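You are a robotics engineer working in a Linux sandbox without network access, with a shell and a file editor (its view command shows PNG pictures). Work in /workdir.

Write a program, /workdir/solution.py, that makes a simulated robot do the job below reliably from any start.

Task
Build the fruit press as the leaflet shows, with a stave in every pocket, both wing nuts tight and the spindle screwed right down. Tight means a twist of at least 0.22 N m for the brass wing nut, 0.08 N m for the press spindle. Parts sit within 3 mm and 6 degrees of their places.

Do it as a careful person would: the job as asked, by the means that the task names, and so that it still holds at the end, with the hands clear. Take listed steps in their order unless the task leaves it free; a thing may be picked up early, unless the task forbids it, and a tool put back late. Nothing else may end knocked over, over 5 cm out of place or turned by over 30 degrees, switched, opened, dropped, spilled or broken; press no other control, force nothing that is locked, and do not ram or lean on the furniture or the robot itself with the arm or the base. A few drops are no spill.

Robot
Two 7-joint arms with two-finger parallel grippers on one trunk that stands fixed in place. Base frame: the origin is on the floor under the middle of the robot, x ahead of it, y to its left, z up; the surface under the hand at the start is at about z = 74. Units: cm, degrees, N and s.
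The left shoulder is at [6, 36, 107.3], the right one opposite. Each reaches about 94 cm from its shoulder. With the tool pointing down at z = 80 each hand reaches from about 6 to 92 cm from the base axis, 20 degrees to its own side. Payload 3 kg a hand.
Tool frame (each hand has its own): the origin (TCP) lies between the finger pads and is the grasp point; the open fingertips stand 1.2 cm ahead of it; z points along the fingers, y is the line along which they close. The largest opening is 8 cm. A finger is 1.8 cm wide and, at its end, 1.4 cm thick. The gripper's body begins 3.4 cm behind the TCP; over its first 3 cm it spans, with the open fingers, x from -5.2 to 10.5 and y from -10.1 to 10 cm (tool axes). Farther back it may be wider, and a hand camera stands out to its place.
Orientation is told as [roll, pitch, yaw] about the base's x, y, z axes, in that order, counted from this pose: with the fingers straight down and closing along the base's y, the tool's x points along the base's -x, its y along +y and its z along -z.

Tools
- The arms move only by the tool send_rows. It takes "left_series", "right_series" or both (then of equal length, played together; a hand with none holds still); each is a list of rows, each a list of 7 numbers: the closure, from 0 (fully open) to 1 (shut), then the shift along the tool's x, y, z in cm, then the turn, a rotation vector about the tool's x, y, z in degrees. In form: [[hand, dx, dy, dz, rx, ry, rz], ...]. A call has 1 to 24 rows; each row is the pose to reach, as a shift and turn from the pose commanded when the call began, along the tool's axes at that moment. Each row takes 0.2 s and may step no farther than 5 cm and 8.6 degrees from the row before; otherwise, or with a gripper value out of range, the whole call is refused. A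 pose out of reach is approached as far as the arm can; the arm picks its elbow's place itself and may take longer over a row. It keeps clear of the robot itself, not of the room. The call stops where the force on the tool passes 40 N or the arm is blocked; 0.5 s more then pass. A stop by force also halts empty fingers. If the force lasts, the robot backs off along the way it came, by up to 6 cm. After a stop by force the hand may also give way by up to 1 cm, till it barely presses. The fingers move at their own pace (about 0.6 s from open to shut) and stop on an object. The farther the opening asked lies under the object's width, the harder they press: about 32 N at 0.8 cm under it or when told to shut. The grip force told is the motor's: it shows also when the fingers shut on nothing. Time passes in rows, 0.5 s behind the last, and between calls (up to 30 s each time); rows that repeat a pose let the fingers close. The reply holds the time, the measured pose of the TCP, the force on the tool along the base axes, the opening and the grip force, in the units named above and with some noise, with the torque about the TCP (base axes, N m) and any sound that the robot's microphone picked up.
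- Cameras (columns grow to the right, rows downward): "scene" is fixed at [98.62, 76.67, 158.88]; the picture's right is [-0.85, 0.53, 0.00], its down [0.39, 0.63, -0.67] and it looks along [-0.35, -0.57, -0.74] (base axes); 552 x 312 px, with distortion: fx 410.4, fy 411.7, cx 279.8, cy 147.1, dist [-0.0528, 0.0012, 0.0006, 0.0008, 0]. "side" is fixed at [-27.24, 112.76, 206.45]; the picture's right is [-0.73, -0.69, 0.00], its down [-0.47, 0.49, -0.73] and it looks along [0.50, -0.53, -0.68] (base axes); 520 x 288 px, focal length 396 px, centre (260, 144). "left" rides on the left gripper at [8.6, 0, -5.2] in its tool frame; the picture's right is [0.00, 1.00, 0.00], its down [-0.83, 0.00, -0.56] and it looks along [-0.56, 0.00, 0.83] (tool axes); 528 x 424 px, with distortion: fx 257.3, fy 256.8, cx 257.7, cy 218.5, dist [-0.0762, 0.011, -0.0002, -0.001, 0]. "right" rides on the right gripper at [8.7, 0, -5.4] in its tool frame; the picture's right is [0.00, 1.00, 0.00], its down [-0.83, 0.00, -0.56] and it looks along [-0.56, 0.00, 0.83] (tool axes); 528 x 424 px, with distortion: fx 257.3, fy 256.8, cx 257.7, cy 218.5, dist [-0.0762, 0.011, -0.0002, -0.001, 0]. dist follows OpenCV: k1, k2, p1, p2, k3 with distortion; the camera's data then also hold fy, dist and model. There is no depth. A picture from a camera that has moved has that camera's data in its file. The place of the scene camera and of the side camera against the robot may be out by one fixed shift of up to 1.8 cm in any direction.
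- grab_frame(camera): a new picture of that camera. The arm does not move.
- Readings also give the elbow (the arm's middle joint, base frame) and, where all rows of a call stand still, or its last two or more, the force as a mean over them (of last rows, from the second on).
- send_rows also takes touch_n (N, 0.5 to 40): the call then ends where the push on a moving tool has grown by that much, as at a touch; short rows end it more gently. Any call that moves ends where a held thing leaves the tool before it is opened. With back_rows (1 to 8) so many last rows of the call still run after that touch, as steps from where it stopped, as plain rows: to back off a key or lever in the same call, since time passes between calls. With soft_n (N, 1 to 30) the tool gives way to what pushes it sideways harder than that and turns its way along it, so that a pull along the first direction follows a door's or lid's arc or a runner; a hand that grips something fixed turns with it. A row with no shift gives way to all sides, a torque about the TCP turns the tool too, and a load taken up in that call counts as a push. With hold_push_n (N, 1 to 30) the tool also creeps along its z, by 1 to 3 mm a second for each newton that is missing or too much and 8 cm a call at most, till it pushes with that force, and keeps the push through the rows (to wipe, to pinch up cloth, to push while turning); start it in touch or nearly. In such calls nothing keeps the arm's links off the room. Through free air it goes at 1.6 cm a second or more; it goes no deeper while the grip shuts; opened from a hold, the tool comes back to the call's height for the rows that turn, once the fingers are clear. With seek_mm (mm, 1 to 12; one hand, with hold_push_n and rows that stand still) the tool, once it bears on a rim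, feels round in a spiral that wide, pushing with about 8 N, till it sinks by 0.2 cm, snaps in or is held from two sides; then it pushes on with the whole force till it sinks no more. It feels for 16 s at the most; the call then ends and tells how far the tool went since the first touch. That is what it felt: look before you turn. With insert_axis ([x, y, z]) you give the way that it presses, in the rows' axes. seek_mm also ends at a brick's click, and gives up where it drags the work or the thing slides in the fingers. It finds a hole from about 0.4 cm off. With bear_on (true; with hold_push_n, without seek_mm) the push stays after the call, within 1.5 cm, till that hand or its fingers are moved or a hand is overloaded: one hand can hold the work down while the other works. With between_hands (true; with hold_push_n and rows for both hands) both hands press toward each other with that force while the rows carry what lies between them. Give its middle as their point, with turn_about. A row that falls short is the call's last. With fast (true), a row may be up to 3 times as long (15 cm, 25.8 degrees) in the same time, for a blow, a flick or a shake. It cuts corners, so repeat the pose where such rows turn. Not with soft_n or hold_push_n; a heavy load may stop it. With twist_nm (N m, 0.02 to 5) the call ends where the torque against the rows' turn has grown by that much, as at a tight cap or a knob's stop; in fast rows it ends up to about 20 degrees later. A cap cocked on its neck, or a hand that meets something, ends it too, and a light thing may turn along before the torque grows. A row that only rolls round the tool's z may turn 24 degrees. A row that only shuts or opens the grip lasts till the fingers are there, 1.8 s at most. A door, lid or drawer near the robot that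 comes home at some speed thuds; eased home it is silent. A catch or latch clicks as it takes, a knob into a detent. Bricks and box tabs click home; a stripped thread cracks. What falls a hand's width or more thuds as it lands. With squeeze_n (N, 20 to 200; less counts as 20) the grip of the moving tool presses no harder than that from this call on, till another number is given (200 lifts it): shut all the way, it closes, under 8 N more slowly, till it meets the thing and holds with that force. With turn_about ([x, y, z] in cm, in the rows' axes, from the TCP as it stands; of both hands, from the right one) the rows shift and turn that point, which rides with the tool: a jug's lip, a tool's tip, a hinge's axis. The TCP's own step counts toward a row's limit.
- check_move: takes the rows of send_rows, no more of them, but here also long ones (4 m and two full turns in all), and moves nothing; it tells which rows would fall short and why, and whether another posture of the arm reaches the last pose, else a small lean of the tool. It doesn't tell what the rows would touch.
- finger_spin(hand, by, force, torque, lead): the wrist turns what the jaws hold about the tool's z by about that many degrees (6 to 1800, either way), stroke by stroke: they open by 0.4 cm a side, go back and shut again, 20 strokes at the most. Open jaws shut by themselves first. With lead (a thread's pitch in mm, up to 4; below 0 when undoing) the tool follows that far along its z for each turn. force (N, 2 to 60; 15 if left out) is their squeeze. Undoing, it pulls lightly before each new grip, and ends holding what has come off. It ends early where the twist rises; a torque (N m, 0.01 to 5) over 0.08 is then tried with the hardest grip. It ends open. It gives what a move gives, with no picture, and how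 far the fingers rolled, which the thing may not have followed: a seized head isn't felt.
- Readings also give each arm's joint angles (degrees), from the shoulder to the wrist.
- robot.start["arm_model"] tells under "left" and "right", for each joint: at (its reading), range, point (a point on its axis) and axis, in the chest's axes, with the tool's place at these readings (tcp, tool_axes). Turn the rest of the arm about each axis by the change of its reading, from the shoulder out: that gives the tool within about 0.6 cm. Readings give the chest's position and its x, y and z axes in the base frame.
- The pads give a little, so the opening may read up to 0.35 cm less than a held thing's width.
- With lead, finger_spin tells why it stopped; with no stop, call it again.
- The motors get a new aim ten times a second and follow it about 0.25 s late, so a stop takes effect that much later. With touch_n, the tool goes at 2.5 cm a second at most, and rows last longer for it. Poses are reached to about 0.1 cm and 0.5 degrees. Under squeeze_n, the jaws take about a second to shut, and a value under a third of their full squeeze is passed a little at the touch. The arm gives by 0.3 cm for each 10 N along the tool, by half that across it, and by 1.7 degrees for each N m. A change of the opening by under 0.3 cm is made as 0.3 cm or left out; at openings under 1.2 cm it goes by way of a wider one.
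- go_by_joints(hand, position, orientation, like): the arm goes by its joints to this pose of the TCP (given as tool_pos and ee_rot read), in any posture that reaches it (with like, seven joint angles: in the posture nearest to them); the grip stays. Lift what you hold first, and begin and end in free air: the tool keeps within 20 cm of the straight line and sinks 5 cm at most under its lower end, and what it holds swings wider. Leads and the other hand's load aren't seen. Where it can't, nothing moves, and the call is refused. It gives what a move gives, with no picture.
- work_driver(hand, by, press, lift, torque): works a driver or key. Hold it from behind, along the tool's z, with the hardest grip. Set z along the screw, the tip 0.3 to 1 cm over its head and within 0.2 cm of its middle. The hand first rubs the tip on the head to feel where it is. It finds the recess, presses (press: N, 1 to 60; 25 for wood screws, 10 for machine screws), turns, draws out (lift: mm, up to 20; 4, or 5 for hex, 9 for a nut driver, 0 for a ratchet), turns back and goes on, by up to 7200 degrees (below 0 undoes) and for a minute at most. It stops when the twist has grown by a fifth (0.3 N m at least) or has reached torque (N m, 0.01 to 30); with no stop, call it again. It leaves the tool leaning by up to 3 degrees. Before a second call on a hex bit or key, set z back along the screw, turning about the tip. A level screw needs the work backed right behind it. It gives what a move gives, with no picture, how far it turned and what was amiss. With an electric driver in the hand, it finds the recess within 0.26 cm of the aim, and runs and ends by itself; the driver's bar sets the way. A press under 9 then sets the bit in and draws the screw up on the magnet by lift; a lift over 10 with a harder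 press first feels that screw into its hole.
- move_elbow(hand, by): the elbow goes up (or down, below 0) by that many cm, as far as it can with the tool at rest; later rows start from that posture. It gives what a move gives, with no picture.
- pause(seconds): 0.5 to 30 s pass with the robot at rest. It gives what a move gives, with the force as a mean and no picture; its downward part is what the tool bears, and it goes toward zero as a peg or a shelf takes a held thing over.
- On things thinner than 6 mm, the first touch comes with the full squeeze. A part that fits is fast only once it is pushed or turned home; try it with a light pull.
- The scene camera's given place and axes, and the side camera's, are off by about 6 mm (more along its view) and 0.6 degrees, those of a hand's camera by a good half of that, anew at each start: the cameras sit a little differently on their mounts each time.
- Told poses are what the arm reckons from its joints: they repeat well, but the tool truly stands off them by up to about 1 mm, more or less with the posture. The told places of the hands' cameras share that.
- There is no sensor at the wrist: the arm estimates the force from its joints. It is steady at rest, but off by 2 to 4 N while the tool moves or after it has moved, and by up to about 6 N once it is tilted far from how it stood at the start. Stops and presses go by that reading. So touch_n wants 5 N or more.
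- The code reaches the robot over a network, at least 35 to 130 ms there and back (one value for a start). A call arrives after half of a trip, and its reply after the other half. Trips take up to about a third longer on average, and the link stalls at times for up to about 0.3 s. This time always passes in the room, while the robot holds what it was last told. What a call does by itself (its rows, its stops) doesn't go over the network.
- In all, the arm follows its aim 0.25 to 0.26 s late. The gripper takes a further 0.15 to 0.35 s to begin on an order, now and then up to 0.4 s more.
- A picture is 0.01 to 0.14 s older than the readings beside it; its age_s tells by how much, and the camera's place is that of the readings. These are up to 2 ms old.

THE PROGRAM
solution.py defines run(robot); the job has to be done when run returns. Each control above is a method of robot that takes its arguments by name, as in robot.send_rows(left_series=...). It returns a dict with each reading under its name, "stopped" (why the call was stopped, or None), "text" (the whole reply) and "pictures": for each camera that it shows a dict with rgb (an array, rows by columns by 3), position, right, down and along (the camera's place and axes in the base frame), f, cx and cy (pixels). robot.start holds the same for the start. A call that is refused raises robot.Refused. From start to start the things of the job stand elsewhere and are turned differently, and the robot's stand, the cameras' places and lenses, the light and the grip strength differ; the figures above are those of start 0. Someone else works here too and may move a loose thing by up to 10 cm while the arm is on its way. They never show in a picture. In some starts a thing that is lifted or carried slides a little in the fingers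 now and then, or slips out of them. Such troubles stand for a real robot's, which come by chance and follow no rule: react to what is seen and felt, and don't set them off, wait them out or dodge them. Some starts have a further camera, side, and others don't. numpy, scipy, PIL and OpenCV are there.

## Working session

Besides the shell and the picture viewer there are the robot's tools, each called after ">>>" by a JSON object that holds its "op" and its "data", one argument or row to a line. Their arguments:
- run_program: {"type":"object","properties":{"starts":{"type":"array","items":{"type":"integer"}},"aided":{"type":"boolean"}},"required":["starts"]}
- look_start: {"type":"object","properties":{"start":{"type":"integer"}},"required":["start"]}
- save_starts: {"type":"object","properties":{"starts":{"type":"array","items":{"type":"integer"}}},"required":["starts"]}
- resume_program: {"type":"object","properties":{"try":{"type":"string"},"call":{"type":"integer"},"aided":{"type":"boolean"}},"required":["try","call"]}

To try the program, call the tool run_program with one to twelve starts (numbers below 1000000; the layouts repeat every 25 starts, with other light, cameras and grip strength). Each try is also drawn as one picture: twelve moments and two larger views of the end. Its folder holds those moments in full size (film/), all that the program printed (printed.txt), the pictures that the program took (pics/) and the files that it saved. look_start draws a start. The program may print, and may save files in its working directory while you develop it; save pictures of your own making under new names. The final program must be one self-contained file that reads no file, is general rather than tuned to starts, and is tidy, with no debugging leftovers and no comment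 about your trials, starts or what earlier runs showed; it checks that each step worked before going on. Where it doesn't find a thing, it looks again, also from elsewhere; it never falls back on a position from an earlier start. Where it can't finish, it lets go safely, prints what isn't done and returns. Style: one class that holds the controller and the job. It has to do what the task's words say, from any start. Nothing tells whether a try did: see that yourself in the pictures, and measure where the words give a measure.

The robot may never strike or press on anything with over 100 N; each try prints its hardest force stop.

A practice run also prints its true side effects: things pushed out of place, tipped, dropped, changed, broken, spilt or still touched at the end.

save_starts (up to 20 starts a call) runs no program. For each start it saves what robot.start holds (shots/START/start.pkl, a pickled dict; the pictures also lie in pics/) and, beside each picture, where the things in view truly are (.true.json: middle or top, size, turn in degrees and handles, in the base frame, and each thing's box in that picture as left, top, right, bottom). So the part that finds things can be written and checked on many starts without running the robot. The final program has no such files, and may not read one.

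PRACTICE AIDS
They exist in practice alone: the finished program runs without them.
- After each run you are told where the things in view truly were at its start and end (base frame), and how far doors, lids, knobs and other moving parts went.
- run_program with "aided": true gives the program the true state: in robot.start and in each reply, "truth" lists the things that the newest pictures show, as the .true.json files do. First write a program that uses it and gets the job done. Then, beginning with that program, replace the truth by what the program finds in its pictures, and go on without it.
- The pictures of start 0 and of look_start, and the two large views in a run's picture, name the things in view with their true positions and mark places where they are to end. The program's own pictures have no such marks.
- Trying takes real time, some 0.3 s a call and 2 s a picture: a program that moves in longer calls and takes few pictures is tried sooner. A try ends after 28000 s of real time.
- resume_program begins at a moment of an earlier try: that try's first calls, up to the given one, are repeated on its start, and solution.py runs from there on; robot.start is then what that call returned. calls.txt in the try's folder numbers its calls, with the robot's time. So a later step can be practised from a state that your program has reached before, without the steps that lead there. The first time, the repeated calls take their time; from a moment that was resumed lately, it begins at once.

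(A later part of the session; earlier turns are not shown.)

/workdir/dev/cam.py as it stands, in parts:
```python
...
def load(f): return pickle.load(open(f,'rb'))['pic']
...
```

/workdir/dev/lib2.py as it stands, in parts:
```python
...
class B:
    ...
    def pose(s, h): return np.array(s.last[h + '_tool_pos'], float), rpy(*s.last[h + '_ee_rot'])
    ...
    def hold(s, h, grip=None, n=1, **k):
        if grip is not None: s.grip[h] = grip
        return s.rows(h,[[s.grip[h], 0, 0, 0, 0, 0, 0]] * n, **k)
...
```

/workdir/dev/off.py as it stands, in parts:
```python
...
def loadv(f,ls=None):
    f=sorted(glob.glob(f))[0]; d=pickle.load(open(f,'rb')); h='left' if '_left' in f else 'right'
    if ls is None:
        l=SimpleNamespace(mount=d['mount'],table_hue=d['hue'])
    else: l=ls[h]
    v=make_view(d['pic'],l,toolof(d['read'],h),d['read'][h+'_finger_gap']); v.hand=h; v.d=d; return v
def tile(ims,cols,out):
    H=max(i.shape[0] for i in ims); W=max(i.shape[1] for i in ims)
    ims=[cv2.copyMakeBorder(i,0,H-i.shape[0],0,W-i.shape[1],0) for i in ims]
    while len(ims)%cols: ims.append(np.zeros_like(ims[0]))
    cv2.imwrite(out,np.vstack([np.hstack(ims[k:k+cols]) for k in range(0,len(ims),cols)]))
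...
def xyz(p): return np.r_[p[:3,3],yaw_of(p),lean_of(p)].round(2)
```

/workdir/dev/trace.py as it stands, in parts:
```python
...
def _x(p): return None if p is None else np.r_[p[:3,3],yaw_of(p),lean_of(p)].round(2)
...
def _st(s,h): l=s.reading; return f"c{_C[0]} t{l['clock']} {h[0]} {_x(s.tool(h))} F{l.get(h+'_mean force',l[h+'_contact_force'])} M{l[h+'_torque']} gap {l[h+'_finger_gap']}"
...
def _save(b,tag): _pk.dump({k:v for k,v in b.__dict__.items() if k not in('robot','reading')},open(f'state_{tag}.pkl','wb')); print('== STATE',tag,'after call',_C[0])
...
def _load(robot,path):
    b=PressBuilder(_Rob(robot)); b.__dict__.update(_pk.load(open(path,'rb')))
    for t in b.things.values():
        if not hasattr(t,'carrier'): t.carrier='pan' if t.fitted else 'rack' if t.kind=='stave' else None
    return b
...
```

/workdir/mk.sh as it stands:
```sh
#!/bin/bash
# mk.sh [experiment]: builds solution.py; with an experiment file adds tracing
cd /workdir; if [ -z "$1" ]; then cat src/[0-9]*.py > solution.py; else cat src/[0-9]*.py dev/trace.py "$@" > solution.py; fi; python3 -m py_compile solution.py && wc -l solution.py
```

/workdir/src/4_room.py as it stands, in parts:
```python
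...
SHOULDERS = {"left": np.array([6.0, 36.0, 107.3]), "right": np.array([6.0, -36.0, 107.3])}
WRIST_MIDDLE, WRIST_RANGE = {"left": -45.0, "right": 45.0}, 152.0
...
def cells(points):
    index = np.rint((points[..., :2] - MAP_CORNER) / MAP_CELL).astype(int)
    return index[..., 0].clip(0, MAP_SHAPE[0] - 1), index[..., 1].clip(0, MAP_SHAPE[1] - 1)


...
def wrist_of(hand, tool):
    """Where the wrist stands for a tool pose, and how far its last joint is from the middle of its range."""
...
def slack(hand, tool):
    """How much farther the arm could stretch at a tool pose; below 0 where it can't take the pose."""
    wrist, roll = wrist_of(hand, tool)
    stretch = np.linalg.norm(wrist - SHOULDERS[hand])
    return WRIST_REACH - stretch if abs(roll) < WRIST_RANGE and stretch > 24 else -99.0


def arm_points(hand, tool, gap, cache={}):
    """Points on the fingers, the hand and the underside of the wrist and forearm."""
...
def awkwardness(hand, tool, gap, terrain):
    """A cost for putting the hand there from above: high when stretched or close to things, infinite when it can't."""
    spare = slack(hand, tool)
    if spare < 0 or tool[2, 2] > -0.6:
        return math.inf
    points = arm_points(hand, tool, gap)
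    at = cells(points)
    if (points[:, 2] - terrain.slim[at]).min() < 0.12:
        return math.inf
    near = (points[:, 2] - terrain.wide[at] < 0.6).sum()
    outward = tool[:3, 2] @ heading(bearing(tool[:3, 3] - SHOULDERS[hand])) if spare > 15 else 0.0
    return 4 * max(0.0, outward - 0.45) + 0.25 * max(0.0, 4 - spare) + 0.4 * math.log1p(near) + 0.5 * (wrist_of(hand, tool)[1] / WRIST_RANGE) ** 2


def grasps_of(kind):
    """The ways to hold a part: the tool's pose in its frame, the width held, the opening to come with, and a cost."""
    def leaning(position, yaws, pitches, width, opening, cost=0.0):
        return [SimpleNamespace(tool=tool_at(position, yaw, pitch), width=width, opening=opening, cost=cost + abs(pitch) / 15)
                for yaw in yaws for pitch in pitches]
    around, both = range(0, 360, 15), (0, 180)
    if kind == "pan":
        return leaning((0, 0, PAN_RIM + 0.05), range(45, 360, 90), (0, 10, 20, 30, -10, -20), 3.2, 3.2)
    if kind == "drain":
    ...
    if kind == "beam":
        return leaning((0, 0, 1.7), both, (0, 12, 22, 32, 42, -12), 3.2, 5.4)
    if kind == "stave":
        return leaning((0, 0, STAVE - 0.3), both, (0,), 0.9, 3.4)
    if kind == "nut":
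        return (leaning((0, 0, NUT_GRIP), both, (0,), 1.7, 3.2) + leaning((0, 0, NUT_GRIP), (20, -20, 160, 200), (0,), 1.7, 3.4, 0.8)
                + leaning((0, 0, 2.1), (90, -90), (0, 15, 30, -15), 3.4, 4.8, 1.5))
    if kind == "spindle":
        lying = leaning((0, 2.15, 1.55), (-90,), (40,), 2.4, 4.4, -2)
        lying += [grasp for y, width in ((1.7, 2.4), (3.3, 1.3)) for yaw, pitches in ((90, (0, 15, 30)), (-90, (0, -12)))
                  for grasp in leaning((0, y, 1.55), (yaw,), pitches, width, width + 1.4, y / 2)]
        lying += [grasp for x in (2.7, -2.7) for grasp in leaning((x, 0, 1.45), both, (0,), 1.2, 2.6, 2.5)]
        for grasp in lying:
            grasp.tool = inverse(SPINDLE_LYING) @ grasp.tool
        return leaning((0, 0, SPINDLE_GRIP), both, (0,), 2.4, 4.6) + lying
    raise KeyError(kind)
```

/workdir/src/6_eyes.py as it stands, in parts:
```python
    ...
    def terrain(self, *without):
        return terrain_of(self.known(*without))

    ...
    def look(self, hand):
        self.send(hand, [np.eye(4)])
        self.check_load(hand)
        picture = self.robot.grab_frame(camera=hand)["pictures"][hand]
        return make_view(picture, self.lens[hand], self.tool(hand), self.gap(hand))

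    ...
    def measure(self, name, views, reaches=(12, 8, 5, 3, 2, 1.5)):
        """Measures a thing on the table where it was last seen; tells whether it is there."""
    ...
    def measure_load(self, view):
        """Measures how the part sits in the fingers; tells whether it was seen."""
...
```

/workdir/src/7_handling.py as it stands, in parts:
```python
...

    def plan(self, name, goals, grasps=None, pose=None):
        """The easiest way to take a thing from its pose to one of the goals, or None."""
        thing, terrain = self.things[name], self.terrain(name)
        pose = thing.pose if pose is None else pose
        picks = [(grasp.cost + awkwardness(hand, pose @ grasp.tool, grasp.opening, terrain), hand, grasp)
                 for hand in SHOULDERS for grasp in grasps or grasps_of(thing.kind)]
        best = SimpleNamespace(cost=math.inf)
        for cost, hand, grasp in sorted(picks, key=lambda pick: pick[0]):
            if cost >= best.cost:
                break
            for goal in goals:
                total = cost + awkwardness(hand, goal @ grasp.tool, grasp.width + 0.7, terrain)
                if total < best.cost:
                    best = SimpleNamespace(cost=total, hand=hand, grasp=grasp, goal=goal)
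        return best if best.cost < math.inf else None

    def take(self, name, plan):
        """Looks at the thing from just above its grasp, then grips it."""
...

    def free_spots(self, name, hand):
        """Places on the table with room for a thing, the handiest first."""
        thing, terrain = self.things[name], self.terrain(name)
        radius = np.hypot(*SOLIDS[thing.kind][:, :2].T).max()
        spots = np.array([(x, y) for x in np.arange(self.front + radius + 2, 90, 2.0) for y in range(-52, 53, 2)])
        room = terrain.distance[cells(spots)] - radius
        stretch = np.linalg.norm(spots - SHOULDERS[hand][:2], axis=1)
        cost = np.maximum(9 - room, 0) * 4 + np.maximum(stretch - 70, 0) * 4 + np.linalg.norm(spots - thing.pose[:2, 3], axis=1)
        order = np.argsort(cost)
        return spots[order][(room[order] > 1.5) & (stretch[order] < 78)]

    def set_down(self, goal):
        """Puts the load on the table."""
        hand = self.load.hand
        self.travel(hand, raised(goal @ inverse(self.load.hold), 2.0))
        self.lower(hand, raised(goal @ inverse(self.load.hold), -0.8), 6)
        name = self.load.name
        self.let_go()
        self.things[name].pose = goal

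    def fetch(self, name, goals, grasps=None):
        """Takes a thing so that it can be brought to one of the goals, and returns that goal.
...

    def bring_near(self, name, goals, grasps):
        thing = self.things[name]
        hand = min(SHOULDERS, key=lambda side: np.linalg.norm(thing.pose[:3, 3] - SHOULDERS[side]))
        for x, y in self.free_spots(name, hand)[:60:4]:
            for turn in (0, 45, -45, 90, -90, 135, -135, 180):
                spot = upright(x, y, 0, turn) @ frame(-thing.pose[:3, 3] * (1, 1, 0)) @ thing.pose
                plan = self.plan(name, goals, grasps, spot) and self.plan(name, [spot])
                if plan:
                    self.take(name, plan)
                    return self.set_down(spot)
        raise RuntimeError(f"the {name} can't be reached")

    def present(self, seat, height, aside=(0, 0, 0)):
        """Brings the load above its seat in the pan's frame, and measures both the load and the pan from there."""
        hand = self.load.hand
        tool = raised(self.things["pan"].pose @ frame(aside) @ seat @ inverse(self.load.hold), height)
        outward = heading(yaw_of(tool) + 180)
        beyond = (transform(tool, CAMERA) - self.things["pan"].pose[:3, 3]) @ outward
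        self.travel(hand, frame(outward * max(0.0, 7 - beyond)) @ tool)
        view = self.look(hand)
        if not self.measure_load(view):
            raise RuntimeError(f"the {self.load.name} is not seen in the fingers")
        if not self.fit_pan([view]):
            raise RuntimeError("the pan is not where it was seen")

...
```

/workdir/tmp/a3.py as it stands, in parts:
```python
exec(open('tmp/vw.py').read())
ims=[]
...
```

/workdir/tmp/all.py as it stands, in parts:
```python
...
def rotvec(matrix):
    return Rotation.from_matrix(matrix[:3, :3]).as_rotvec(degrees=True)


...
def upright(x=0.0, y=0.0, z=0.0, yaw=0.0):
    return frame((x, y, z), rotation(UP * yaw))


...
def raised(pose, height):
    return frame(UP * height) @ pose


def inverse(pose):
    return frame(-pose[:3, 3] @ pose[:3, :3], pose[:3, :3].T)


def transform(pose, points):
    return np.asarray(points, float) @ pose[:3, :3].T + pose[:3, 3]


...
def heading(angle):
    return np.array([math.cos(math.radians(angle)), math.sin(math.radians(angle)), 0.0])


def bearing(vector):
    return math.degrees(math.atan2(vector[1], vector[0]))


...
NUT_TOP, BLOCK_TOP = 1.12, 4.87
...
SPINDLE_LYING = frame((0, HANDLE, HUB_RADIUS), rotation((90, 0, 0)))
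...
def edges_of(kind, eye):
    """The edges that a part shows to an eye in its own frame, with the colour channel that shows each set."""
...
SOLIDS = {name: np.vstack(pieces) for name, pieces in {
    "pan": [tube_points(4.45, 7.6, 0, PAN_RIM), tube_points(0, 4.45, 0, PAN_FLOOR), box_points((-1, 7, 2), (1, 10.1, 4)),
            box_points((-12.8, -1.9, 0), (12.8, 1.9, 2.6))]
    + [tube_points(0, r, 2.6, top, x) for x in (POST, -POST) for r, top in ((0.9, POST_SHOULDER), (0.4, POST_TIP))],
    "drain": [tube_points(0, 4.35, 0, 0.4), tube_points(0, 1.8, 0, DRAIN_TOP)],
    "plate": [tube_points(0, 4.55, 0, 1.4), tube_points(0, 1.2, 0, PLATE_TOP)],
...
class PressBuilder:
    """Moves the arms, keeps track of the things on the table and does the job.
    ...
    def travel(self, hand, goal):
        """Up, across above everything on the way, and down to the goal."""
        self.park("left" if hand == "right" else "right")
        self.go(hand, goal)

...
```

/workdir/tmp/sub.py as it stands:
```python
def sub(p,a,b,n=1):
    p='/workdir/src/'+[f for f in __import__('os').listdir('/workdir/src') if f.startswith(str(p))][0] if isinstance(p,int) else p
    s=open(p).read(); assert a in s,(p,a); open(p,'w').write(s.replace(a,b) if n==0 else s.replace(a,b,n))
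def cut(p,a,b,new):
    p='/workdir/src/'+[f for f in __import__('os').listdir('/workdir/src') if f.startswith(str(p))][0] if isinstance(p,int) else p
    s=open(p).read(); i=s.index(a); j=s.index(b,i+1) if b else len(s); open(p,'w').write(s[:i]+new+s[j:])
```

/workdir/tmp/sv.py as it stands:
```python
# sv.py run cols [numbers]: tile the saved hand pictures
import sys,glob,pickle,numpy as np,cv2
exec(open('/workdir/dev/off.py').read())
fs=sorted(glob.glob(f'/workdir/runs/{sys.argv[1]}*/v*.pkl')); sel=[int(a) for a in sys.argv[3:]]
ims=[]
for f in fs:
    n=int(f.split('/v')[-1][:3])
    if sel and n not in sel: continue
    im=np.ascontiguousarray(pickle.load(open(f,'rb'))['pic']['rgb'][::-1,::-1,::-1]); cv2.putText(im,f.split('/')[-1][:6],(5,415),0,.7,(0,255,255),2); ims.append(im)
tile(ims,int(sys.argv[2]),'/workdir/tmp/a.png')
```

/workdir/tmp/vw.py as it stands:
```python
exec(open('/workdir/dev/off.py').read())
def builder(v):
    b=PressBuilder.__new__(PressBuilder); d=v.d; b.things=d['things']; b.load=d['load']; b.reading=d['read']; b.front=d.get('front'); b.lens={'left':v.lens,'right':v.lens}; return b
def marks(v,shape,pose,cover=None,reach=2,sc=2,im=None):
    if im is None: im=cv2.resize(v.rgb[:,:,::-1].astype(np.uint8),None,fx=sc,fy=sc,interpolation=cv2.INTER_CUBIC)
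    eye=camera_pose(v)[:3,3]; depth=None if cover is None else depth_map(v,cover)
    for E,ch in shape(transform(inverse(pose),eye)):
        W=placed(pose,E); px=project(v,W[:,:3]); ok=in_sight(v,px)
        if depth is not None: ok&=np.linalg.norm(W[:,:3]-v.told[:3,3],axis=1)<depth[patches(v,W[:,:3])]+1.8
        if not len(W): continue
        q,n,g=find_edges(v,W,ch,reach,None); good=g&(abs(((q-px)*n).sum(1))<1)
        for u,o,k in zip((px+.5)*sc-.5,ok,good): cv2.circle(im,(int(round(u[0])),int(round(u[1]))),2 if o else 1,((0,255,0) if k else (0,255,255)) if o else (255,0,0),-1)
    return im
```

View /workdir/tmp/a.png

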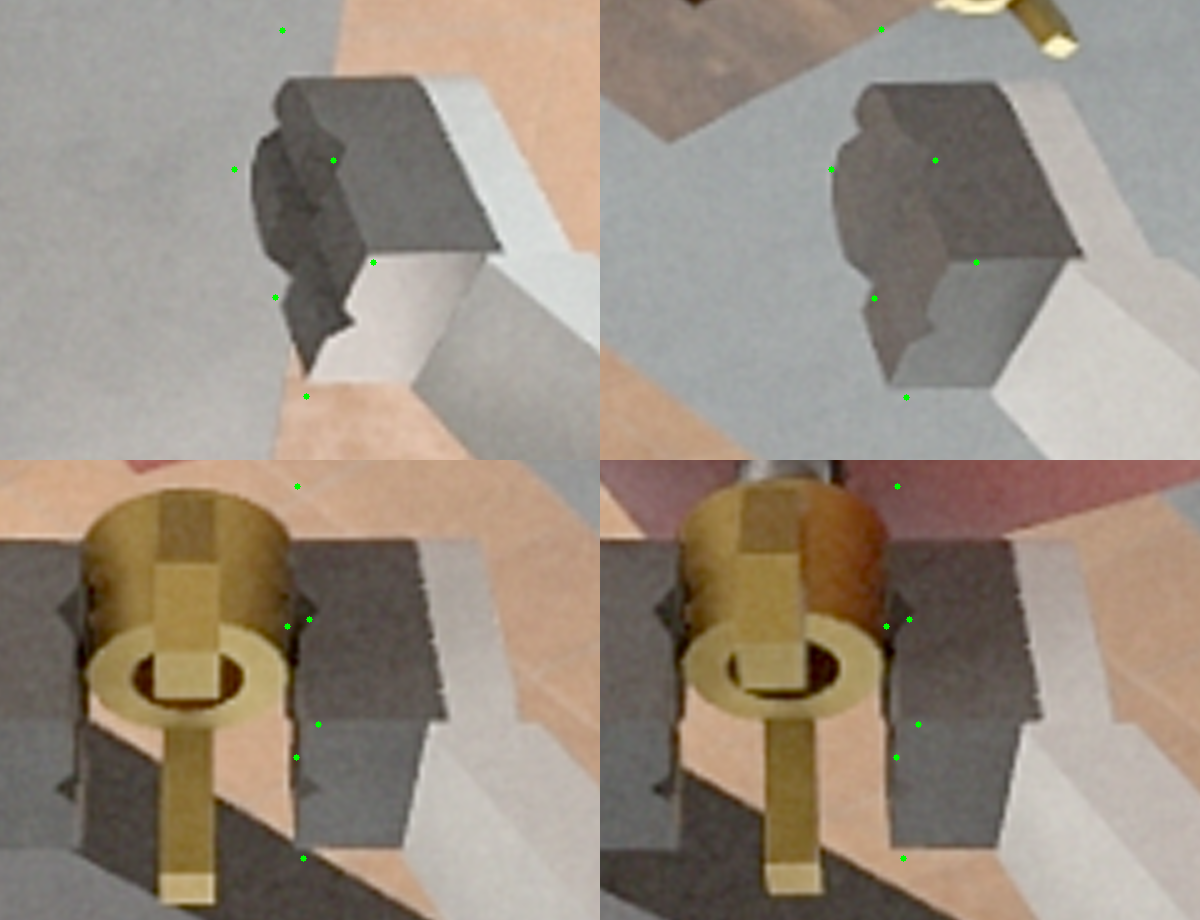

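```bash
cd /workdir; cat > tmp/a4.py <<'E'
exec(open('dev/off.py').read())
b=PressBuilder.__new__(PressBuilder); b.__dict__.update(pickle.load(open('runs/025_start0/state_nuts.pkl','rb')))
T=b.terrain('spindle'); p=b.things['spindle'].pose
def why(h,tool,op):
    pts=arm_points(h,tool,op); d=pts[:,2]-T.slim[cells(pts)]; print(xyz(tool),'%.0f %.2f'%(slack(h,tool),d.min()),transform(inverse(tool),pts[d.argmin()]),pts[d.argmin()],awkwardness(h,tool,op,T))
for g in grasps_of('spindle')[2:]: why('right',p@g.tool,g.opening)
g=grasps_of('spindle')[2]; B=b.things['block'].pose
for y in range(0,360,45): why('right',B@upright(z=BLOCK_TOP-2.2,yaw=y)@g.tool,3.1)
print(b.free_spots('spindle','right')[:60:4])
E
python3 tmp/a4.py
```

```text
[ 53.21  -3.87  75.55 -98.2   40.  ] 27 -3.45 [-5.2   -0.333 -4.2  ] [ 51.924 -10.439  75.425] inf
[53.14 -4.32 75.55 81.8   0.  ] 22 -6.55 [-5.2 -3.  -4.2] [56.853  0.402 79.75 ] inf
[53.14 -4.32 75.55 81.8  15.  ] 18 -8.04 [-5.2 -3.  -4.2] [56.983  1.302 78.261] inf
[53.14 -4.32 75.55 81.8  30.  ] 14 -9.71 [-5.2 -3.  -4.2] [57.054  1.791 76.587] inf
[ 53.14  -4.32  75.55 -98.2    0.  ] -99 -6.75 [ 9.025 -2.3   -4.   ] [52.153  4.943 79.55 ] inf
[ 53.14  -4.32  75.55 -98.2   12.  ] -99 -11.78 [10.6    2.3   -4.571] [57.033  6.558 77.818] inf
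[53.37 -2.73 75.55 81.8   0.  ] 21 -6.55 [-5.2 -3.  -4.2] [57.082  1.985 79.75 ] inf
[53.37 -2.73 75.55 81.8  15.  ] 17 -8.04 [-5.2 -3.  -4.2] [57.211  2.886 78.261] inf
[53.37 -2.73 75.55 81.8  30.  ] 13 -9.71 [-5.2 -3.  -4.2] [57.282  3.374 76.587] inf
[ 53.37  -2.73  75.55 -98.2    0.  ] -99 -10.05 [10.075  1.725 -4.   ] [56.515  6.992 79.55 ] inf
[ 53.37  -2.73  75.55 -98.2   12.  ] -99 -12.34 [10.6   1.15 -4.  ] [56.106  8.188 77.259] inf
[55.57 -6.39 75.45 -8.2   0.  ] 21 -7.45 [ 0.     6.278 -3.4  ] [56.468 -0.171 78.85 ] inf
[  55.57   -6.39   75.45 -188.2     0.  ] 21 -7.45 [ -2.  -10.1  -3.4] [55.033  3.897 78.85 ] inf
[50.23 -5.61 75.45 -8.2   0.  ] 25 -7.45 [-2.     9.554 -3.4  ] [53.57   3.556 78.85 ] inf
[  50.23   -5.61   75.45 -188.2     0.  ] 25 -7.45 [  1.  -10.1  -3.4] [52.658  4.239 78.85 ] inf
[ 55.   -10.4   80.82 -90.    50.  ] -99 -10.66 [10.6    0.    -4.571] [55.    -0.085 75.638] inf
[ 54.75 -10.5   80.82 -45.    50.  ] 26 -4.72 [ 3.2    8.546 -5.   ] [56.633 -0.297 81.583] inf
[ 54.65 -10.75  80.82  -0.    50.  ] 33 0.49 [0.9  1.55 1.2 ] [54.991 -9.2   79.359] 2.182628578642757
[ 54.75 -11.    80.82  45.    50.  ] 33 0.49 [0.9  1.55 1.2 ] [53.897 -9.661 79.359] 2.076833338039917
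[ 55.   -11.1   80.82  90.    50.  ] 28 0.49 [0.9  1.55 1.2 ] [ 53.45  -10.759  79.359] 1.0132424635460937
[  55.25  -11.     80.82 -225.     50.  ] 16 0.49 [0.9  1.55 1.2 ] [ 53.911 -11.853  79.359] 1.0835190222337623
[  55.35  -10.75   80.82 -180.     50.  ] 7 0.49 [0.9  1.55 1.2 ] [ 55.009 -12.3    79.359] 1.5608430661361585
[  55.25  -10.5    80.82 -135.     50.  ] -99 -3.80 [ 3.2   -8.546 -6.429] [54.141  0.477 82.501] inf
[[ 70.946 -10.   ]
 [ 70.946 -18.   ]
 [ 70.946 -20.   ]
 [ 68.946 -10.   ]
 [ 52.946 -28.   ]
 [ 64.946 -26.   ]
 [ 58.946 -28.   ]
 [ 60.946 -28.   ]
 [ 60.946 -26.   ]
 [ 68.946 -16.   ]
 [ 68.946 -26.   ]
 [ 56.946 -30.   ]
 [ 64.946 -24.   ]
 [ 66.946 -22.   ]
 [ 70.946 -26.   ]]
```

```bash
cd /workdir; cat > dev/x2.py <<'E'
def run(robot):
    b=_load(robot,'/workdir/runs/010_start0/state_cal.pkl'); _C[0]=66
    b.things['first nut'].pose=upright(57.2,-18.3,74,-246); b.things['second nut'].pose=upright(47.6,-11.9,74,-231)
    b.things['spindle'].pose=upright(52.9,-6.0,74,-8.2)@SPINDLE_LYING
    B=b.things['block'].pose
    goals=[B@upright(z=BLOCK_TOP-2.2,yaw=y) for y in range(0,360,15)]
    goal=b.fetch('spindle',goals); h=b.load.hand; b.look(h); _save(b,'held')
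    tool=goal@inverse(b.load.hold); print(_x(tool),wrist_of(h,tool))
    b.travel(h,raised(tool,5.2)); v=b.look(h); print(b.measure_load(v),b.measure('block',[v])); print(_st(b,h)); _save(b,'over')
    print('\n'*12)
E
./mk.sh dev/x2.py; sed -i 's#025_start0/state_nuts#010_start0/state_cal#' tmp/a4.py; sed -i "s#^T=b.terrain#b.things['spindle'].pose=upright(52.9,-6.0,74,-8.2)@SPINDLE_LYING\nb.things['first nut'].pose=upright(57.2,-18.3,74,-246); b.things['second nut'].pose=upright(47.6,-11.9,74,-231)\nT=b.terrain#" tmp/a4.py; python3 tmp/a4.py | head -16
```

```text
1263 solution.py
[ 53.21  -3.87  75.55 -98.2   40.  ] 27 -3.45 [-5.2   -0.333 -4.2  ] [ 51.924 -10.439  75.425] inf
[53.14 -4.32 75.55 81.8   0.  ] 22 0.35 [-0.9  1.9  1.2] [51.39  -3.156 74.35 ] 1.2877318924708114
[53.14 -4.32 75.55 81.8  15.  ] 18 -0.34 [-5.2 -3.  -4.2] [56.983  1.302 78.261] inf
[53.14 -4.32 75.55 81.8  30.  ] 14 -2.01 [-5.2 -3.  -4.2] [57.054  1.791 76.587] inf
[ 53.14  -4.32  75.55 -98.2    0.  ] -99 0.35 [-0.9  1.9  1.2] [54.895 -5.479 74.35 ] inf
[ 53.14  -4.32  75.55 -98.2   12.  ] -99 -1.34 [10.6 -2.3 -4. ] [52.463  7.096 77.259] inf
[53.37 -2.73 75.55 81.8   0.  ] 21 0.35 [-0.9   1.35  1.2 ] [52.163 -1.65  74.35 ] 6.412669002032568e-05
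[53.37 -2.73 75.55 81.8  15.  ] 17 -0.34 [-5.2 -3.  -4.2] [57.211  2.886 78.261] inf
[53.37 -2.73 75.55 81.8  30.  ] 13 -2.01 [-5.2 -3.  -4.2] [57.282  3.374 76.587] inf
[ 53.37  -2.73  75.55 -98.2    0.  ] -99 0.35 [-0.9   1.35  1.2 ] [54.579 -3.817 74.35 ] inf
[ 53.37  -2.73  75.55 -98.2   12.  ] -99 -1.34 [10.6 -2.3 -4. ] [52.692  8.68  77.259] inf
[55.57 -6.39 75.45 -8.2   0.  ] 21 -4.62 [-0.9 -1.3  1.2] [56.278 -7.8   74.25 ] inf
[  55.57   -6.39   75.45 -188.2     0.  ] 21 -4.62 [-0.9  1.3  1.2] [54.496 -7.543 74.25 ] inf
[50.23 -5.61 75.45 -8.2   0.  ] 25 -0.02 [-2.    -4.641 -3.4  ] [ 51.545 -10.493  78.85 ] inf
[  50.23   -5.61   75.45 -188.2     0.  ] 25 -0.02 [ 2.     1.911 -3.4  ] [51.935 -7.791 78.85 ] inf
[ 55.   -10.4   80.82 -90.    50.  ] -99 -2.59 [10.6    1.15  -5.143] [56.15   0.353 76.006] inf
```

```bash
cd /workdir; sed -i 's/leaning((0, y, 1.55), (yaw,)/leaning((0, y, 1.62), (yaw,)/; s/leaning((x, 0, 1.45), both/leaning((x, 0, 1.62), both/' src/4_room.py; ./mk.sh dev/x2.py
```

```text
1263 solution.py
```

>>> {"op": "resume_program", "data": {
  "try": "010_start0",
  "call": 66
}}

```text
start 0: the program crashed; ended at 94 s after 0 calls; force stops 0; side effects: none; picture: runs/027_start0/film.png
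truly, at the start (base frame, cm): press pan middle [67.7, 14.7, 81.7], turned -173.0 degrees; drain plate middle [89.2, 35.8, 75.3], turned 173.0 degrees; beech stave middle [49.4, 49.0, 79.0], turned -86.0 degrees; beech stave middle [49.7, 43.6, 79.0], turned -86.0 degrees; beech stave middle [50.1, 38.2, 79.0], turned -86.0 degrees; beech stave middle [50.5, 32.8, 79.0], turned -86.0 degrees; beech stave middle [54.4, 49.3, 79.0], turned -86.0 degrees; beech stave middle [54.7, 43.9, 79.0], turned -86.0 degrees; beech stave middle [55.1, 38.6, 79.0], turned -86.0 degrees; beech stave middle [55.5, 33.2, 79.0], turned -86.0 degrees; beech stave middle [59.3, 49.7, 79.0], turned -86.0 degrees; beech stave middle [59.7, 44.3, 79.0], turned -86.0 degrees; beech stave middle [60.1, 38.9, 79.0], turned -86.0 degrees; beech stave middle [60.5, 33.5, 79.0], turned -86.0 degrees; red hoop middle [72.5, -11.6, 74.8], turned -95.0 degrees; pressure plate middle [71.2, 47.6, 76.7], turned -87.0 degrees
truly, at the end (base frame, cm): press pan middle [58.4, 9.3, 81.7], turned 163.0 degrees; drain plate middle [89.2, 35.8, 75.3], turned 173.0 degrees; beech stave middle [49.4, 49.0, 79.0], turned -86.0 degrees; beech stave middle [49.7, 43.6, 79.0], turned -86.0 degrees; beech stave middle [50.1, 38.2, 79.0], turned -86.0 degrees; beech stave middle [50.5, 32.8, 79.0], turned -86.0 degrees; beech stave middle [54.4, 49.3, 79.0], turned -86.0 degrees; beech stave middle [54.7, 43.9, 79.0], turned -86.0 degrees; beech stave middle [55.1, 38.6, 79.0], turned -86.0 degrees; beech stave middle [55.5, 33.2, 79.0], turned -86.0 degrees; beech stave middle [59.3, 49.7, 79.0], turned -86.0 degrees; beech stave middle [59.7, 44.3, 79.0], turned -86.0 degrees; beech stave middle [60.1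, 38.9, 79.0], turned -86.0 degrees; beech stave middle [60.5, 33.5, 79.0], turned -86.0 degrees; red hoop middle [72.5, -11.6, 74.8], turned -95.0 degrees; pressure plate middle [71.2, 47.6, 76.7], turned -87.0 degrees
Traceback (most recent call last):
  File "solution.py", line 1260, in run
    goal=b.fetch('spindle',goals); h=b.load.hand; b.look(h); _save(b,'held')
  File "solution.py", line 1025, in fetch
    self.bring_near(name, goals, grasps)
    ~~~~~~~~~~~~~~~^^^^^^^^^^^^^^^^^^^^^
  File "solution.py", line 1042, in bring_near
    raise RuntimeError(f"the {name} can't be reached")
RuntimeError: the spindle can't be reached
```

```bash
cd /workdir; cat runs/027_start0/printed.txt | cut -c1-170 | grep -v '^$' | head -40; python3 tmp/sv.py 027 2
```

```text
Traceback (most recent call last):
  File "solution.py", line 1260, in run
    goal=b.fetch('spindle',goals); h=b.load.hand; b.look(h); _save(b,'held')
  File "solution.py", line 1025, in fetch
    self.bring_near(name, goals, grasps)
    ~~~~~~~~~~~~~~~^^^^^^^^^^^^^^^^^^^^^
  File "solution.py", line 1042, in bring_near
    raise RuntimeError(f"the {name} can't be reached")
RuntimeError: the spindle can't be reachedTraceback (most recent call last):
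  File "/workdir/tmp/sv.py", line 10, in <module>
    tile(ims,int(sys.argv[2]),'/workdir/tmp/a.png')
    ~~~~^^^^^^^^^^^^^^^^^^^^^^^^^^^^^^^^^^^^^^^^^^^
  File "<string>", line 15, in tile
ValueError: max() iterable argument is empty
```

View /workdir/tmp/a.png

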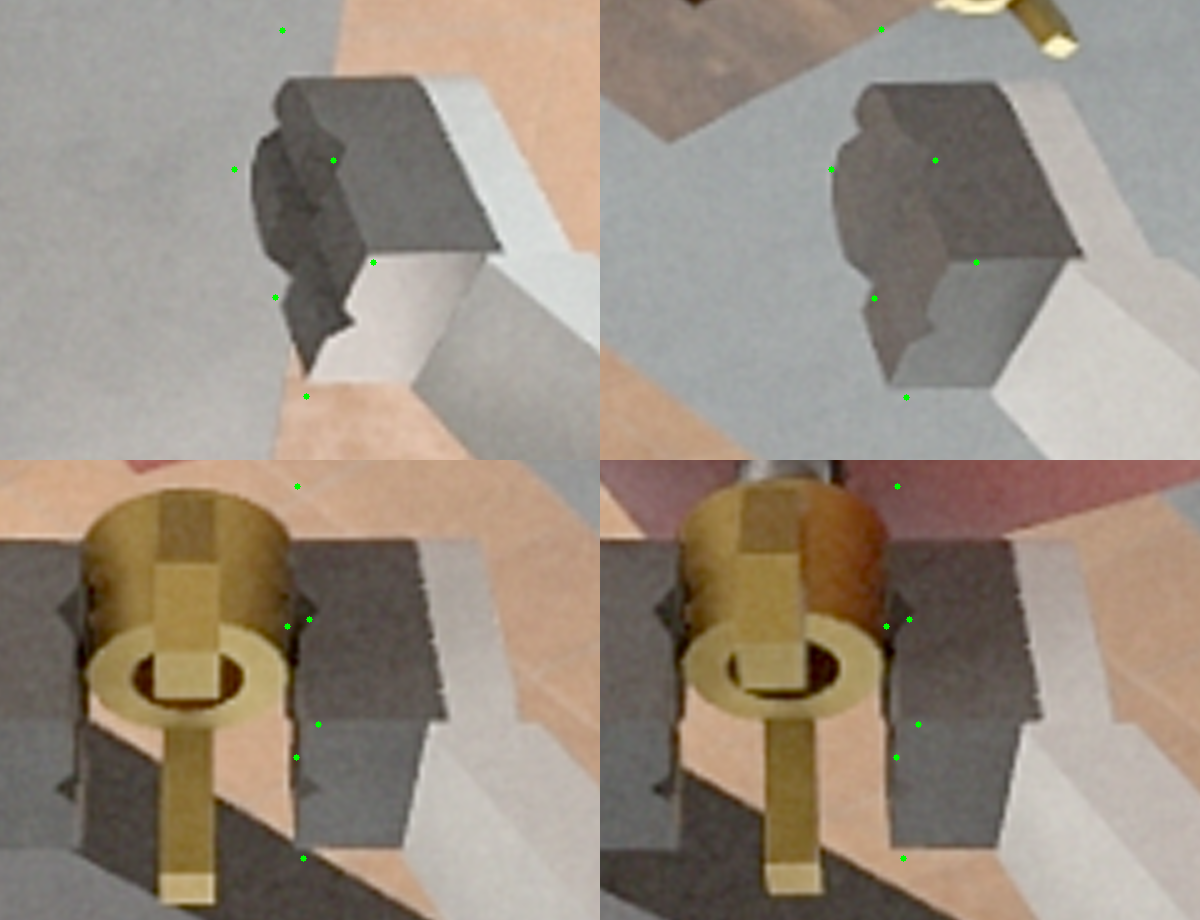

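```bash
cd /workdir; sed -i 's/leaning((0, 2.15, 1.55), (-90,)/leaning((0, 2.1, 1.63), (-90,)/' src/4_room.py; cat >> tmp/a4.py <<'E'
goals=[B@upright(z=BLOCK_TOP-2.2,yaw=y) for y in range(0,360,15)]
b.take=lambda n,p:print('take',p.hand,xyz(b.things[n].pose@p.grasp.tool),p.cost)
b.set_down=lambda s:(print('down',xyz(s@inverse(SPINDLE_LYING))),setattr(b.things['spindle'],'pose',s))
t=time.time(); print(xyz(b.fetch('spindle',goals)),time.time()-t)
E
python3 tmp/a4.py | tail -4
```

```text
take left [ 53.37  -2.73  75.62 -98.2    0.  ] 2.045312061843223
down [  73.84   30.24   74.   -188.2     0.  ]
take left [73.54 28.16 75.63 81.8  40.  ] 2.034666357784082
[ 55.   -10.75  76.67 -60.     0.  ] 0.4672887325286865
```

```bash
cd /workdir; cat > tmp/e.py <<'E'
exec(open('tmp/sub.py').read())
sub(7,'''    def plan(self, name, goals, grasps=None, pose=None):
        """The easiest way to take a thing from its pose to one of the goals, or None."""
        thing, terrain = self.things[name], self.terrain(name)
''','''    def plan(self, name, goals, grasps=None, pose=None, terrain=None):
        """The easiest way to take a thing from its pose to one of the goals, or None."""
        thing, terrain = self.things[name], terrain or self.terrain(name)
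''')
cut(7,'''    def free_spots(''','''    def set_down''','''    def free_spots(self, name, terrain):
        """Poses on the table with room for a thing as it lies, the handiest first."""
        thing = self.things[name]
        points = transform(thing.pose, SOLIDS[thing.kind])[:, :2]
        middle = (points.min(0) + points.max(0)) / 2
        radius = np.linalg.norm(points - middle, axis=1).max()
        spots = np.array([(x, y) for x in np.arange(self.front + radius + 2, 88, 4.0) for y in range(-52, 53, 4)])
        room = terrain.distance[cells(spots)] - radius
        stretch = np.hypot(spots[:, 0] - SHOULDERS["left"][0], abs(spots[:, 1]) - SHOULDERS["left"][1])
        cost = 4 * np.maximum(8 - room, 0) + 4 * np.maximum(stretch - 70, 0) + np.linalg.norm(spots - middle, axis=1)
        return [upright(*spots[k], 0, turn) @ upright(*-middle) @ thing.pose
                for k in np.argsort(cost) if room[k] > 1.5 and stretch[k] < 78 for turn in range(0, 360, 45)]

''')
cut(7,'''    def bring_near(''','''    def present(''','''    def bring_near(self, name, goals, grasps, later=None):
        """Moves a thing to where it can be taken to one of the goals, with the table as it is now or will be later."""
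        now, choices = self.terrain(name), []
        for count, spot in enumerate(self.free_spots(name, later or now)):
            onward = self.plan(name, goals, grasps, spot, later or now)
            plan = onward and self.plan(name, [spot], terrain=now)
            if plan:
                choices.append((plan.cost + onward.cost + count / 60, count, plan))
            if choices and count > choices[0][1] + 60:
                break
        if not choices:
            raise RuntimeError(f"the {name} can't be reached")
        plan = min(choices)[2]
        self.take(name, plan)
        self.set_down(plan.goal)

''')
E
python3 tmp/e.py; python3 tmp/a4.py | tail -4; ./mk.sh dev/x2.py
```

```text
[ 55.   -11.18  80.87  90.    50.  ] 28 0.54 [0.9  1.55 1.2 ] [ 53.45  -10.839  79.409] 1.2905342853350348
[  55.3   -11.05   80.87 -225.     50.  ] 16 0.54 [0.9  1.55 1.2 ] [ 53.967 -11.909  79.409] 1.0835536794174447
[  55.43  -10.75   80.87 -180.     50.  ] 7 -0.38 [10.6  -1.15 -4.  ] [65.308 -9.6   75.321] inf
[  55.3   -10.45   80.87 -135.     50.  ] -99 0.54 [0.9  1.55 1.2 ] [ 56.159 -11.783  79.409] inf
1269 solution.pyTraceback (most recent call last):
  File "/workdir/tmp/a4.py", line 11, in <module>
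    print(b.free_spots('spindle','right')[:60:4])
          ~~~~~~~~~~~~^^^^^^^^^^^^^^^^^^^
  File "/workdir/tmp/all.py", line 1005, in free_spots
    room = terrain.distance[cells(spots)] - radius
           ^^^^^^^^^^^^^^^^
AttributeError: 'str' object has no attribute 'distance'
```

```bash
cd /workdir; sed -i '/free_spots/d' tmp/a4.py; python3 tmp/a4.py | tail -4
```

```text
take right [53.37 -2.73 75.62 81.8   0.  ] 1.722077715770165
down [ 47.72 -32.    74.   -98.2    0.  ]
take left [  49.8   -32.3    75.63 -188.2    40.  ] 1.83948800302915
[ 55.   -10.75  76.67 -60.     0.  ] 2.216546058654785
```

```bash
cd /workdir; python3 - <<'E'
exec(open('tmp/sub.py').read())
cut(4,'''    outward = tool[:3, 2]''','''def grasps_of''','''    outward = tool[:3, 2] @ heading(bearing(tool[:3, 3] - SHOULDERS[hand])) if spare > 15 else 0.0
    across = -tool[1, 3] * np.sign(SHOULDERS[hand][1])
    return (0.25 * max(0.0, 4 - spare) + 0.4 * math.log1p(near) + 0.5 * (wrist_of(hand, tool)[1] / WRIST_RANGE) ** 2
            + 4 * max(0.0, outward - 0.45) + max(0.0, across - 5) / 8)


''')
E
python3 tmp/a4.py | tail -4;  ./mk.sh dev/x2.py
```

```text
take right [53.37 -2.73 75.62 81.8   0.  ] 1.773685664360086
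down [ 52.14 -33.83  74.    36.8    0.  ]
take right [ 50.88 -32.15  75.63 -53.2   40.  ] 1.9245197211448153
[  55.    -10.75   76.67 -135.      0.  ] 2.0356125831604004
1271 solution.py
```

>>> {"op": "resume_program", "data": {
  "try": "010_start0",
  "call": 66
}}

```text
start 0: the program ran to its end; ended at 149 s after 31 calls; force stops 0; side effects: press spindle is still touched; picture: runs/028_start0/film.png
truly, at the start (base frame, cm): press pan middle [67.7, 14.7, 81.7], turned -173.0 degrees; drain plate middle [89.2, 35.8, 75.3], turned 173.0 degrees; beech stave middle [49.4, 49.0, 79.0], turned -86.0 degrees; beech stave middle [49.7, 43.6, 79.0], turned -86.0 degrees; beech stave middle [50.1, 38.2, 79.0], turned -86.0 degrees; beech stave middle [50.5, 32.8, 79.0], turned -86.0 degrees; beech stave middle [54.4, 49.3, 79.0], turned -86.0 degrees; beech stave middle [54.7, 43.9, 79.0], turned -86.0 degrees; beech stave middle [55.1, 38.6, 79.0], turned -86.0 degrees; beech stave middle [55.5, 33.2, 79.0], turned -86.0 degrees; beech stave middle [59.3, 49.7, 79.0], turned -86.0 degrees; beech stave middle [59.7, 44.3, 79.0], turned -86.0 degrees; beech stave middle [60.1, 38.9, 79.0], turned -86.0 degrees; beech stave middle [60.5, 33.5, 79.0], turned -86.0 degrees; red hoop middle [72.5, -11.6, 74.8], turned -95.0 degrees; pressure plate middle [71.2, 47.6, 76.7], turned -87.0 degrees
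truly, at the end (base frame, cm): press pan middle [58.4, 9.3, 81.7], turned 163.0 degrees; drain plate middle [89.2, 35.8, 75.3], turned 173.0 degrees; beech stave middle [49.4, 49.0, 79.0], turned -86.0 degrees; beech stave middle [49.7, 43.6, 79.0], turned -86.0 degrees; beech stave middle [50.1, 38.2, 79.0], turned -86.0 degrees; beech stave middle [50.5, 32.8, 79.0], turned -86.0 degrees; beech stave middle [54.4, 49.3, 79.0], turned -86.0 degrees; beech stave middle [54.7, 43.9, 79.0], turned -86.0 degrees; beech stave middle [55.1, 38.6, 79.0], turned -86.0 degrees; beech stave middle [55.5, 33.2, 79.0], turned -86.0 degrees; beech stave middle [59.3, 49.7, 79.0], turned -86.0 degrees; beech stave middle [59.7, 44.3, 79.0], turned -86.0 degrees; beech stave middle [60.1, 38.9, 79.0], turned -86.0 degrees; beech stave middle [60.5, 33.5, 79.0], turned -86.0 degrees; red hoop middle [72.5, -11.6, 74.8], turned -95.0 degrees; pressure plate middle [71.2, 47.6, 76.7], turned -87.0 degrees
     v1 fit share 0.60 moved [-0.01 -0.01 -0.01] [ 0.7   3.68 -0.58] 
     v1 fit share 0.77 moved [ 0.   -0.05  0.  ] [ -2.32 -18.25  -0.24] 
     v1 fit share 0.82 moved [-0.   -0.04  0.01] [ -1.32 -10.82  -0.64] 
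     v1 fit share 0.82 moved [-0.   -0.04  0.01] [ -1.28 -10.74  -0.7 ] 
     v1 fit share 0.78 moved [-0.01 -0.04  0.01] [-0.22 -2.66 -0.91] 
     v1 fit share 0.80 moved [-0.   -0.04  0.  ] [ 0.06 -1.57 -0.49] 
    lower left -0.03 err [0.04 0.  ] [0.21 0.07 0.17] c74 t112.4 r [53.43 -2.78 75.59 81.3   0.22] F[1.3, 0.3, 0.1] M[-0.03, 0.21, 0.11] gap 2.73
  took spindle cost 1.8 at [53.86  0.18 75.2  -8.87 90.  ] c77 t115.6 r [53.34 -2.79 78.11 81.3   0.32] F[0.7, -0.8, -2.4] M[0.13, 0.18, -0.01] gap 1.27
    lower left 0.80 err [-0.01 -0.02] [-0.   -0.   -0.27] c79 t121.3 r [  50.17  -31.21   75.59 -233.3     0.22] F[1.1, -0.4, -0.5] M[-0.02, 0.23, 0.23] gap 1.27 stop
     v2 fit share 0.85 moved [-0.05 -0.01  0.01] [ 11.51 -16.25   1.01] 
     v2 fit share 0.86 moved [-0.05 -0.01  0.02] [ 5.69 -8.58 -2.57] 
     v2 fit share 0.85 moved [-0.05 -0.01  0.01] [ 6.11 -9.13  0.95] 
     v2 fit share 0.78 moved [-0.03 -0.   -0.  ] [ 4.46 -7.18 -0.1 ] 
     v2 fit share 0.85 moved [-0.05 -0.01  0.01] [ 0.79 -2.11  0.96] 
     v2 fit share 0.86 moved [-0.05 -0.01  0.01] [ 0.76 -2.06  0.93] 
    lower left -0.04 err [ 0.05 -0.01] [0.11 0.18 0.15] c87 t135.3 r [ 50.87 -32.17  75.59 -52.14  40.2 ] F[0.1, -2.4, 2.2] M[0.11, -0.12, 0.06] gap 4.38
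  took spindle cost 1.9 at [ 48.25 -28.84  75.2   37.71  90.  ] c90 t138.8 r [ 50.84 -32.18  78.12 -52.14  40.2 ] F[0.0, -1.1, -0.2] M[-0.04, -0.06, -0.02] gap 2.33
== STATE held after call 92
[  55.28  -11.05   80.9  -225.08   49.8 ] (array([ 59.01, -25.55,  97.69]), 75.85328417996055)
     v4 fit share 0.83 moved [ 0.33 -0.5  -0.14] [-2.35 -1.4  -0.17] 
     v4 fit share 0.83 moved [ 0.33 -0.5  -0.14] [-2.35 -1.4  -0.17] 
    hold [3.58 0.17 2.55] [-41.45  40.33 -82.64]
     v4 fit share 0.96 moved [-0.07  0.03  0.  ] [0.  0.  5.2] 
True True
c97 t149.1 r [  55.24  -11.03   86.12 -225.1    49.7 ] F[0.43, -1.59, 0.33] M[0.05, -0.31, -0.05] gap 2.32
== STATE over after call 97
```

```bash
cd /workdir; cat runs/028_start0/printed.txt | cut -c1-170 | grep -v '^$' | head -40; python3 tmp/sv.py 028 2
```

```text
     v1 fit share 0.60 moved [-0.01 -0.01 -0.01] [ 0.7   3.68 -0.58] 
     v1 fit share 0.77 moved [ 0.   -0.05  0.  ] [ -2.32 -18.25  -0.24] 
     v1 fit share 0.82 moved [-0.   -0.04  0.01] [ -1.32 -10.82  -0.64] 
     v1 fit share 0.82 moved [-0.   -0.04  0.01] [ -1.28 -10.74  -0.7 ] 
     v1 fit share 0.78 moved [-0.01 -0.04  0.01] [-0.22 -2.66 -0.91] 
     v1 fit share 0.80 moved [-0.   -0.04  0.  ] [ 0.06 -1.57 -0.49] 
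    lower left -0.03 err [0.04 0.  ] [0.21 0.07 0.17] c74 t112.4 r [53.43 -2.78 75.59 81.3   0.22] F[1.3, 0.3, 0.1] M[-0.03, 0.21, 0.11] gap 2.73
  took spindle cost 1.8 at [53.86  0.18 75.2  -8.87 90.  ] c77 t115.6 r [53.34 -2.79 78.11 81.3   0.32] F[0.7, -0.8, -2.4] M[0.13, 0.18, -0.01] gap 1.27
    lower left 0.80 err [-0.01 -0.02] [-0.   -0.   -0.27] c79 t121.3 r [  50.17  -31.21   75.59 -233.3     0.22] F[1.1, -0.4, -0.5] M[-0.02, 0.23, 0.23] gap 1.27 stop
     v2 fit share 0.85 moved [-0.05 -0.01  0.01] [ 11.51 -16.25   1.01] 
     v2 fit share 0.86 moved [-0.05 -0.01  0.02] [ 5.69 -8.58 -2.57] 
     v2 fit share 0.85 moved [-0.05 -0.01  0.01] [ 6.11 -9.13  0.95] 
     v2 fit share 0.78 moved [-0.03 -0.   -0.  ] [ 4.46 -7.18 -0.1 ] 
     v2 fit share 0.85 moved [-0.05 -0.01  0.01] [ 0.79 -2.11  0.96] 
     v2 fit share 0.86 moved [-0.05 -0.01  0.01] [ 0.76 -2.06  0.93] 
    lower left -0.04 err [ 0.05 -0.01] [0.11 0.18 0.15] c87 t135.3 r [ 50.87 -32.17  75.59 -52.14  40.2 ] F[0.1, -2.4, 2.2] M[0.11, -0.12, 0.06] gap 4.38
  took spindle cost 1.9 at [ 48.25 -28.84  75.2   37.71  90.  ] c90 t138.8 r [ 50.84 -32.18  78.12 -52.14  40.2 ] F[0.0, -1.1, -0.2] M[-0.04, -0.06, -0.02] gap 2.33
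== STATE held after call 92
[  55.28  -11.05   80.9  -225.08   49.8 ] (array([ 59.01, -25.55,  97.69]), 75.85328417996055)
     v4 fit share 0.83 moved [ 0.33 -0.5  -0.14] [-2.35 -1.4  -0.17] 
     v4 fit share 0.83 moved [ 0.33 -0.5  -0.14] [-2.35 -1.4  -0.17] 
    hold [3.58 0.17 2.55] [-41.45  40.33 -82.64]
     v4 fit share 0.96 moved [-0.07  0.03  0.  ] [0.  0.  5.2] 
True True
c97 t149.1 r [  55.24  -11.03   86.12 -225.1    49.7 ] F[0.43, -1.59, 0.33] M[0.05, -0.31, -0.05] gap 2.32
== STATE over after call 97
```

```bash
cd /workdir; cat > tmp/a5.py <<'E'
exec(open('tmp/vw.py').read())
ims=[]
for n in (3,4):
    v=loadv(f'runs/028_start0/v00{n}*'); b=builder(v); h0=b.load.hold.copy(); print(h0[:3,3])
    sh=lambda e:edges_of('spindle',e)
    ims.append(marks(v,sh,v.tool@h0,sc=4)[380:1100,650:1450])
    b.measure_load(v); print(b.load.hold[:3,3], rotvec(b.load.hold@inverse(h0)))
    ims.append(marks(v,sh,v.tool@b.load.hold,sc=4)[380:1100,650:1450])
tile(ims,2,'tmp/a.png')
E
python3 tmp/a5.py
```

```text
[2.965 0.    3.043]
[ 2.896 -0.009  3.07 ] [ 0.034 -1.364 -0.082]
[2.965 0.    3.043]
[3.584 0.168 2.546] [-0.296  2.656  0.619]
```

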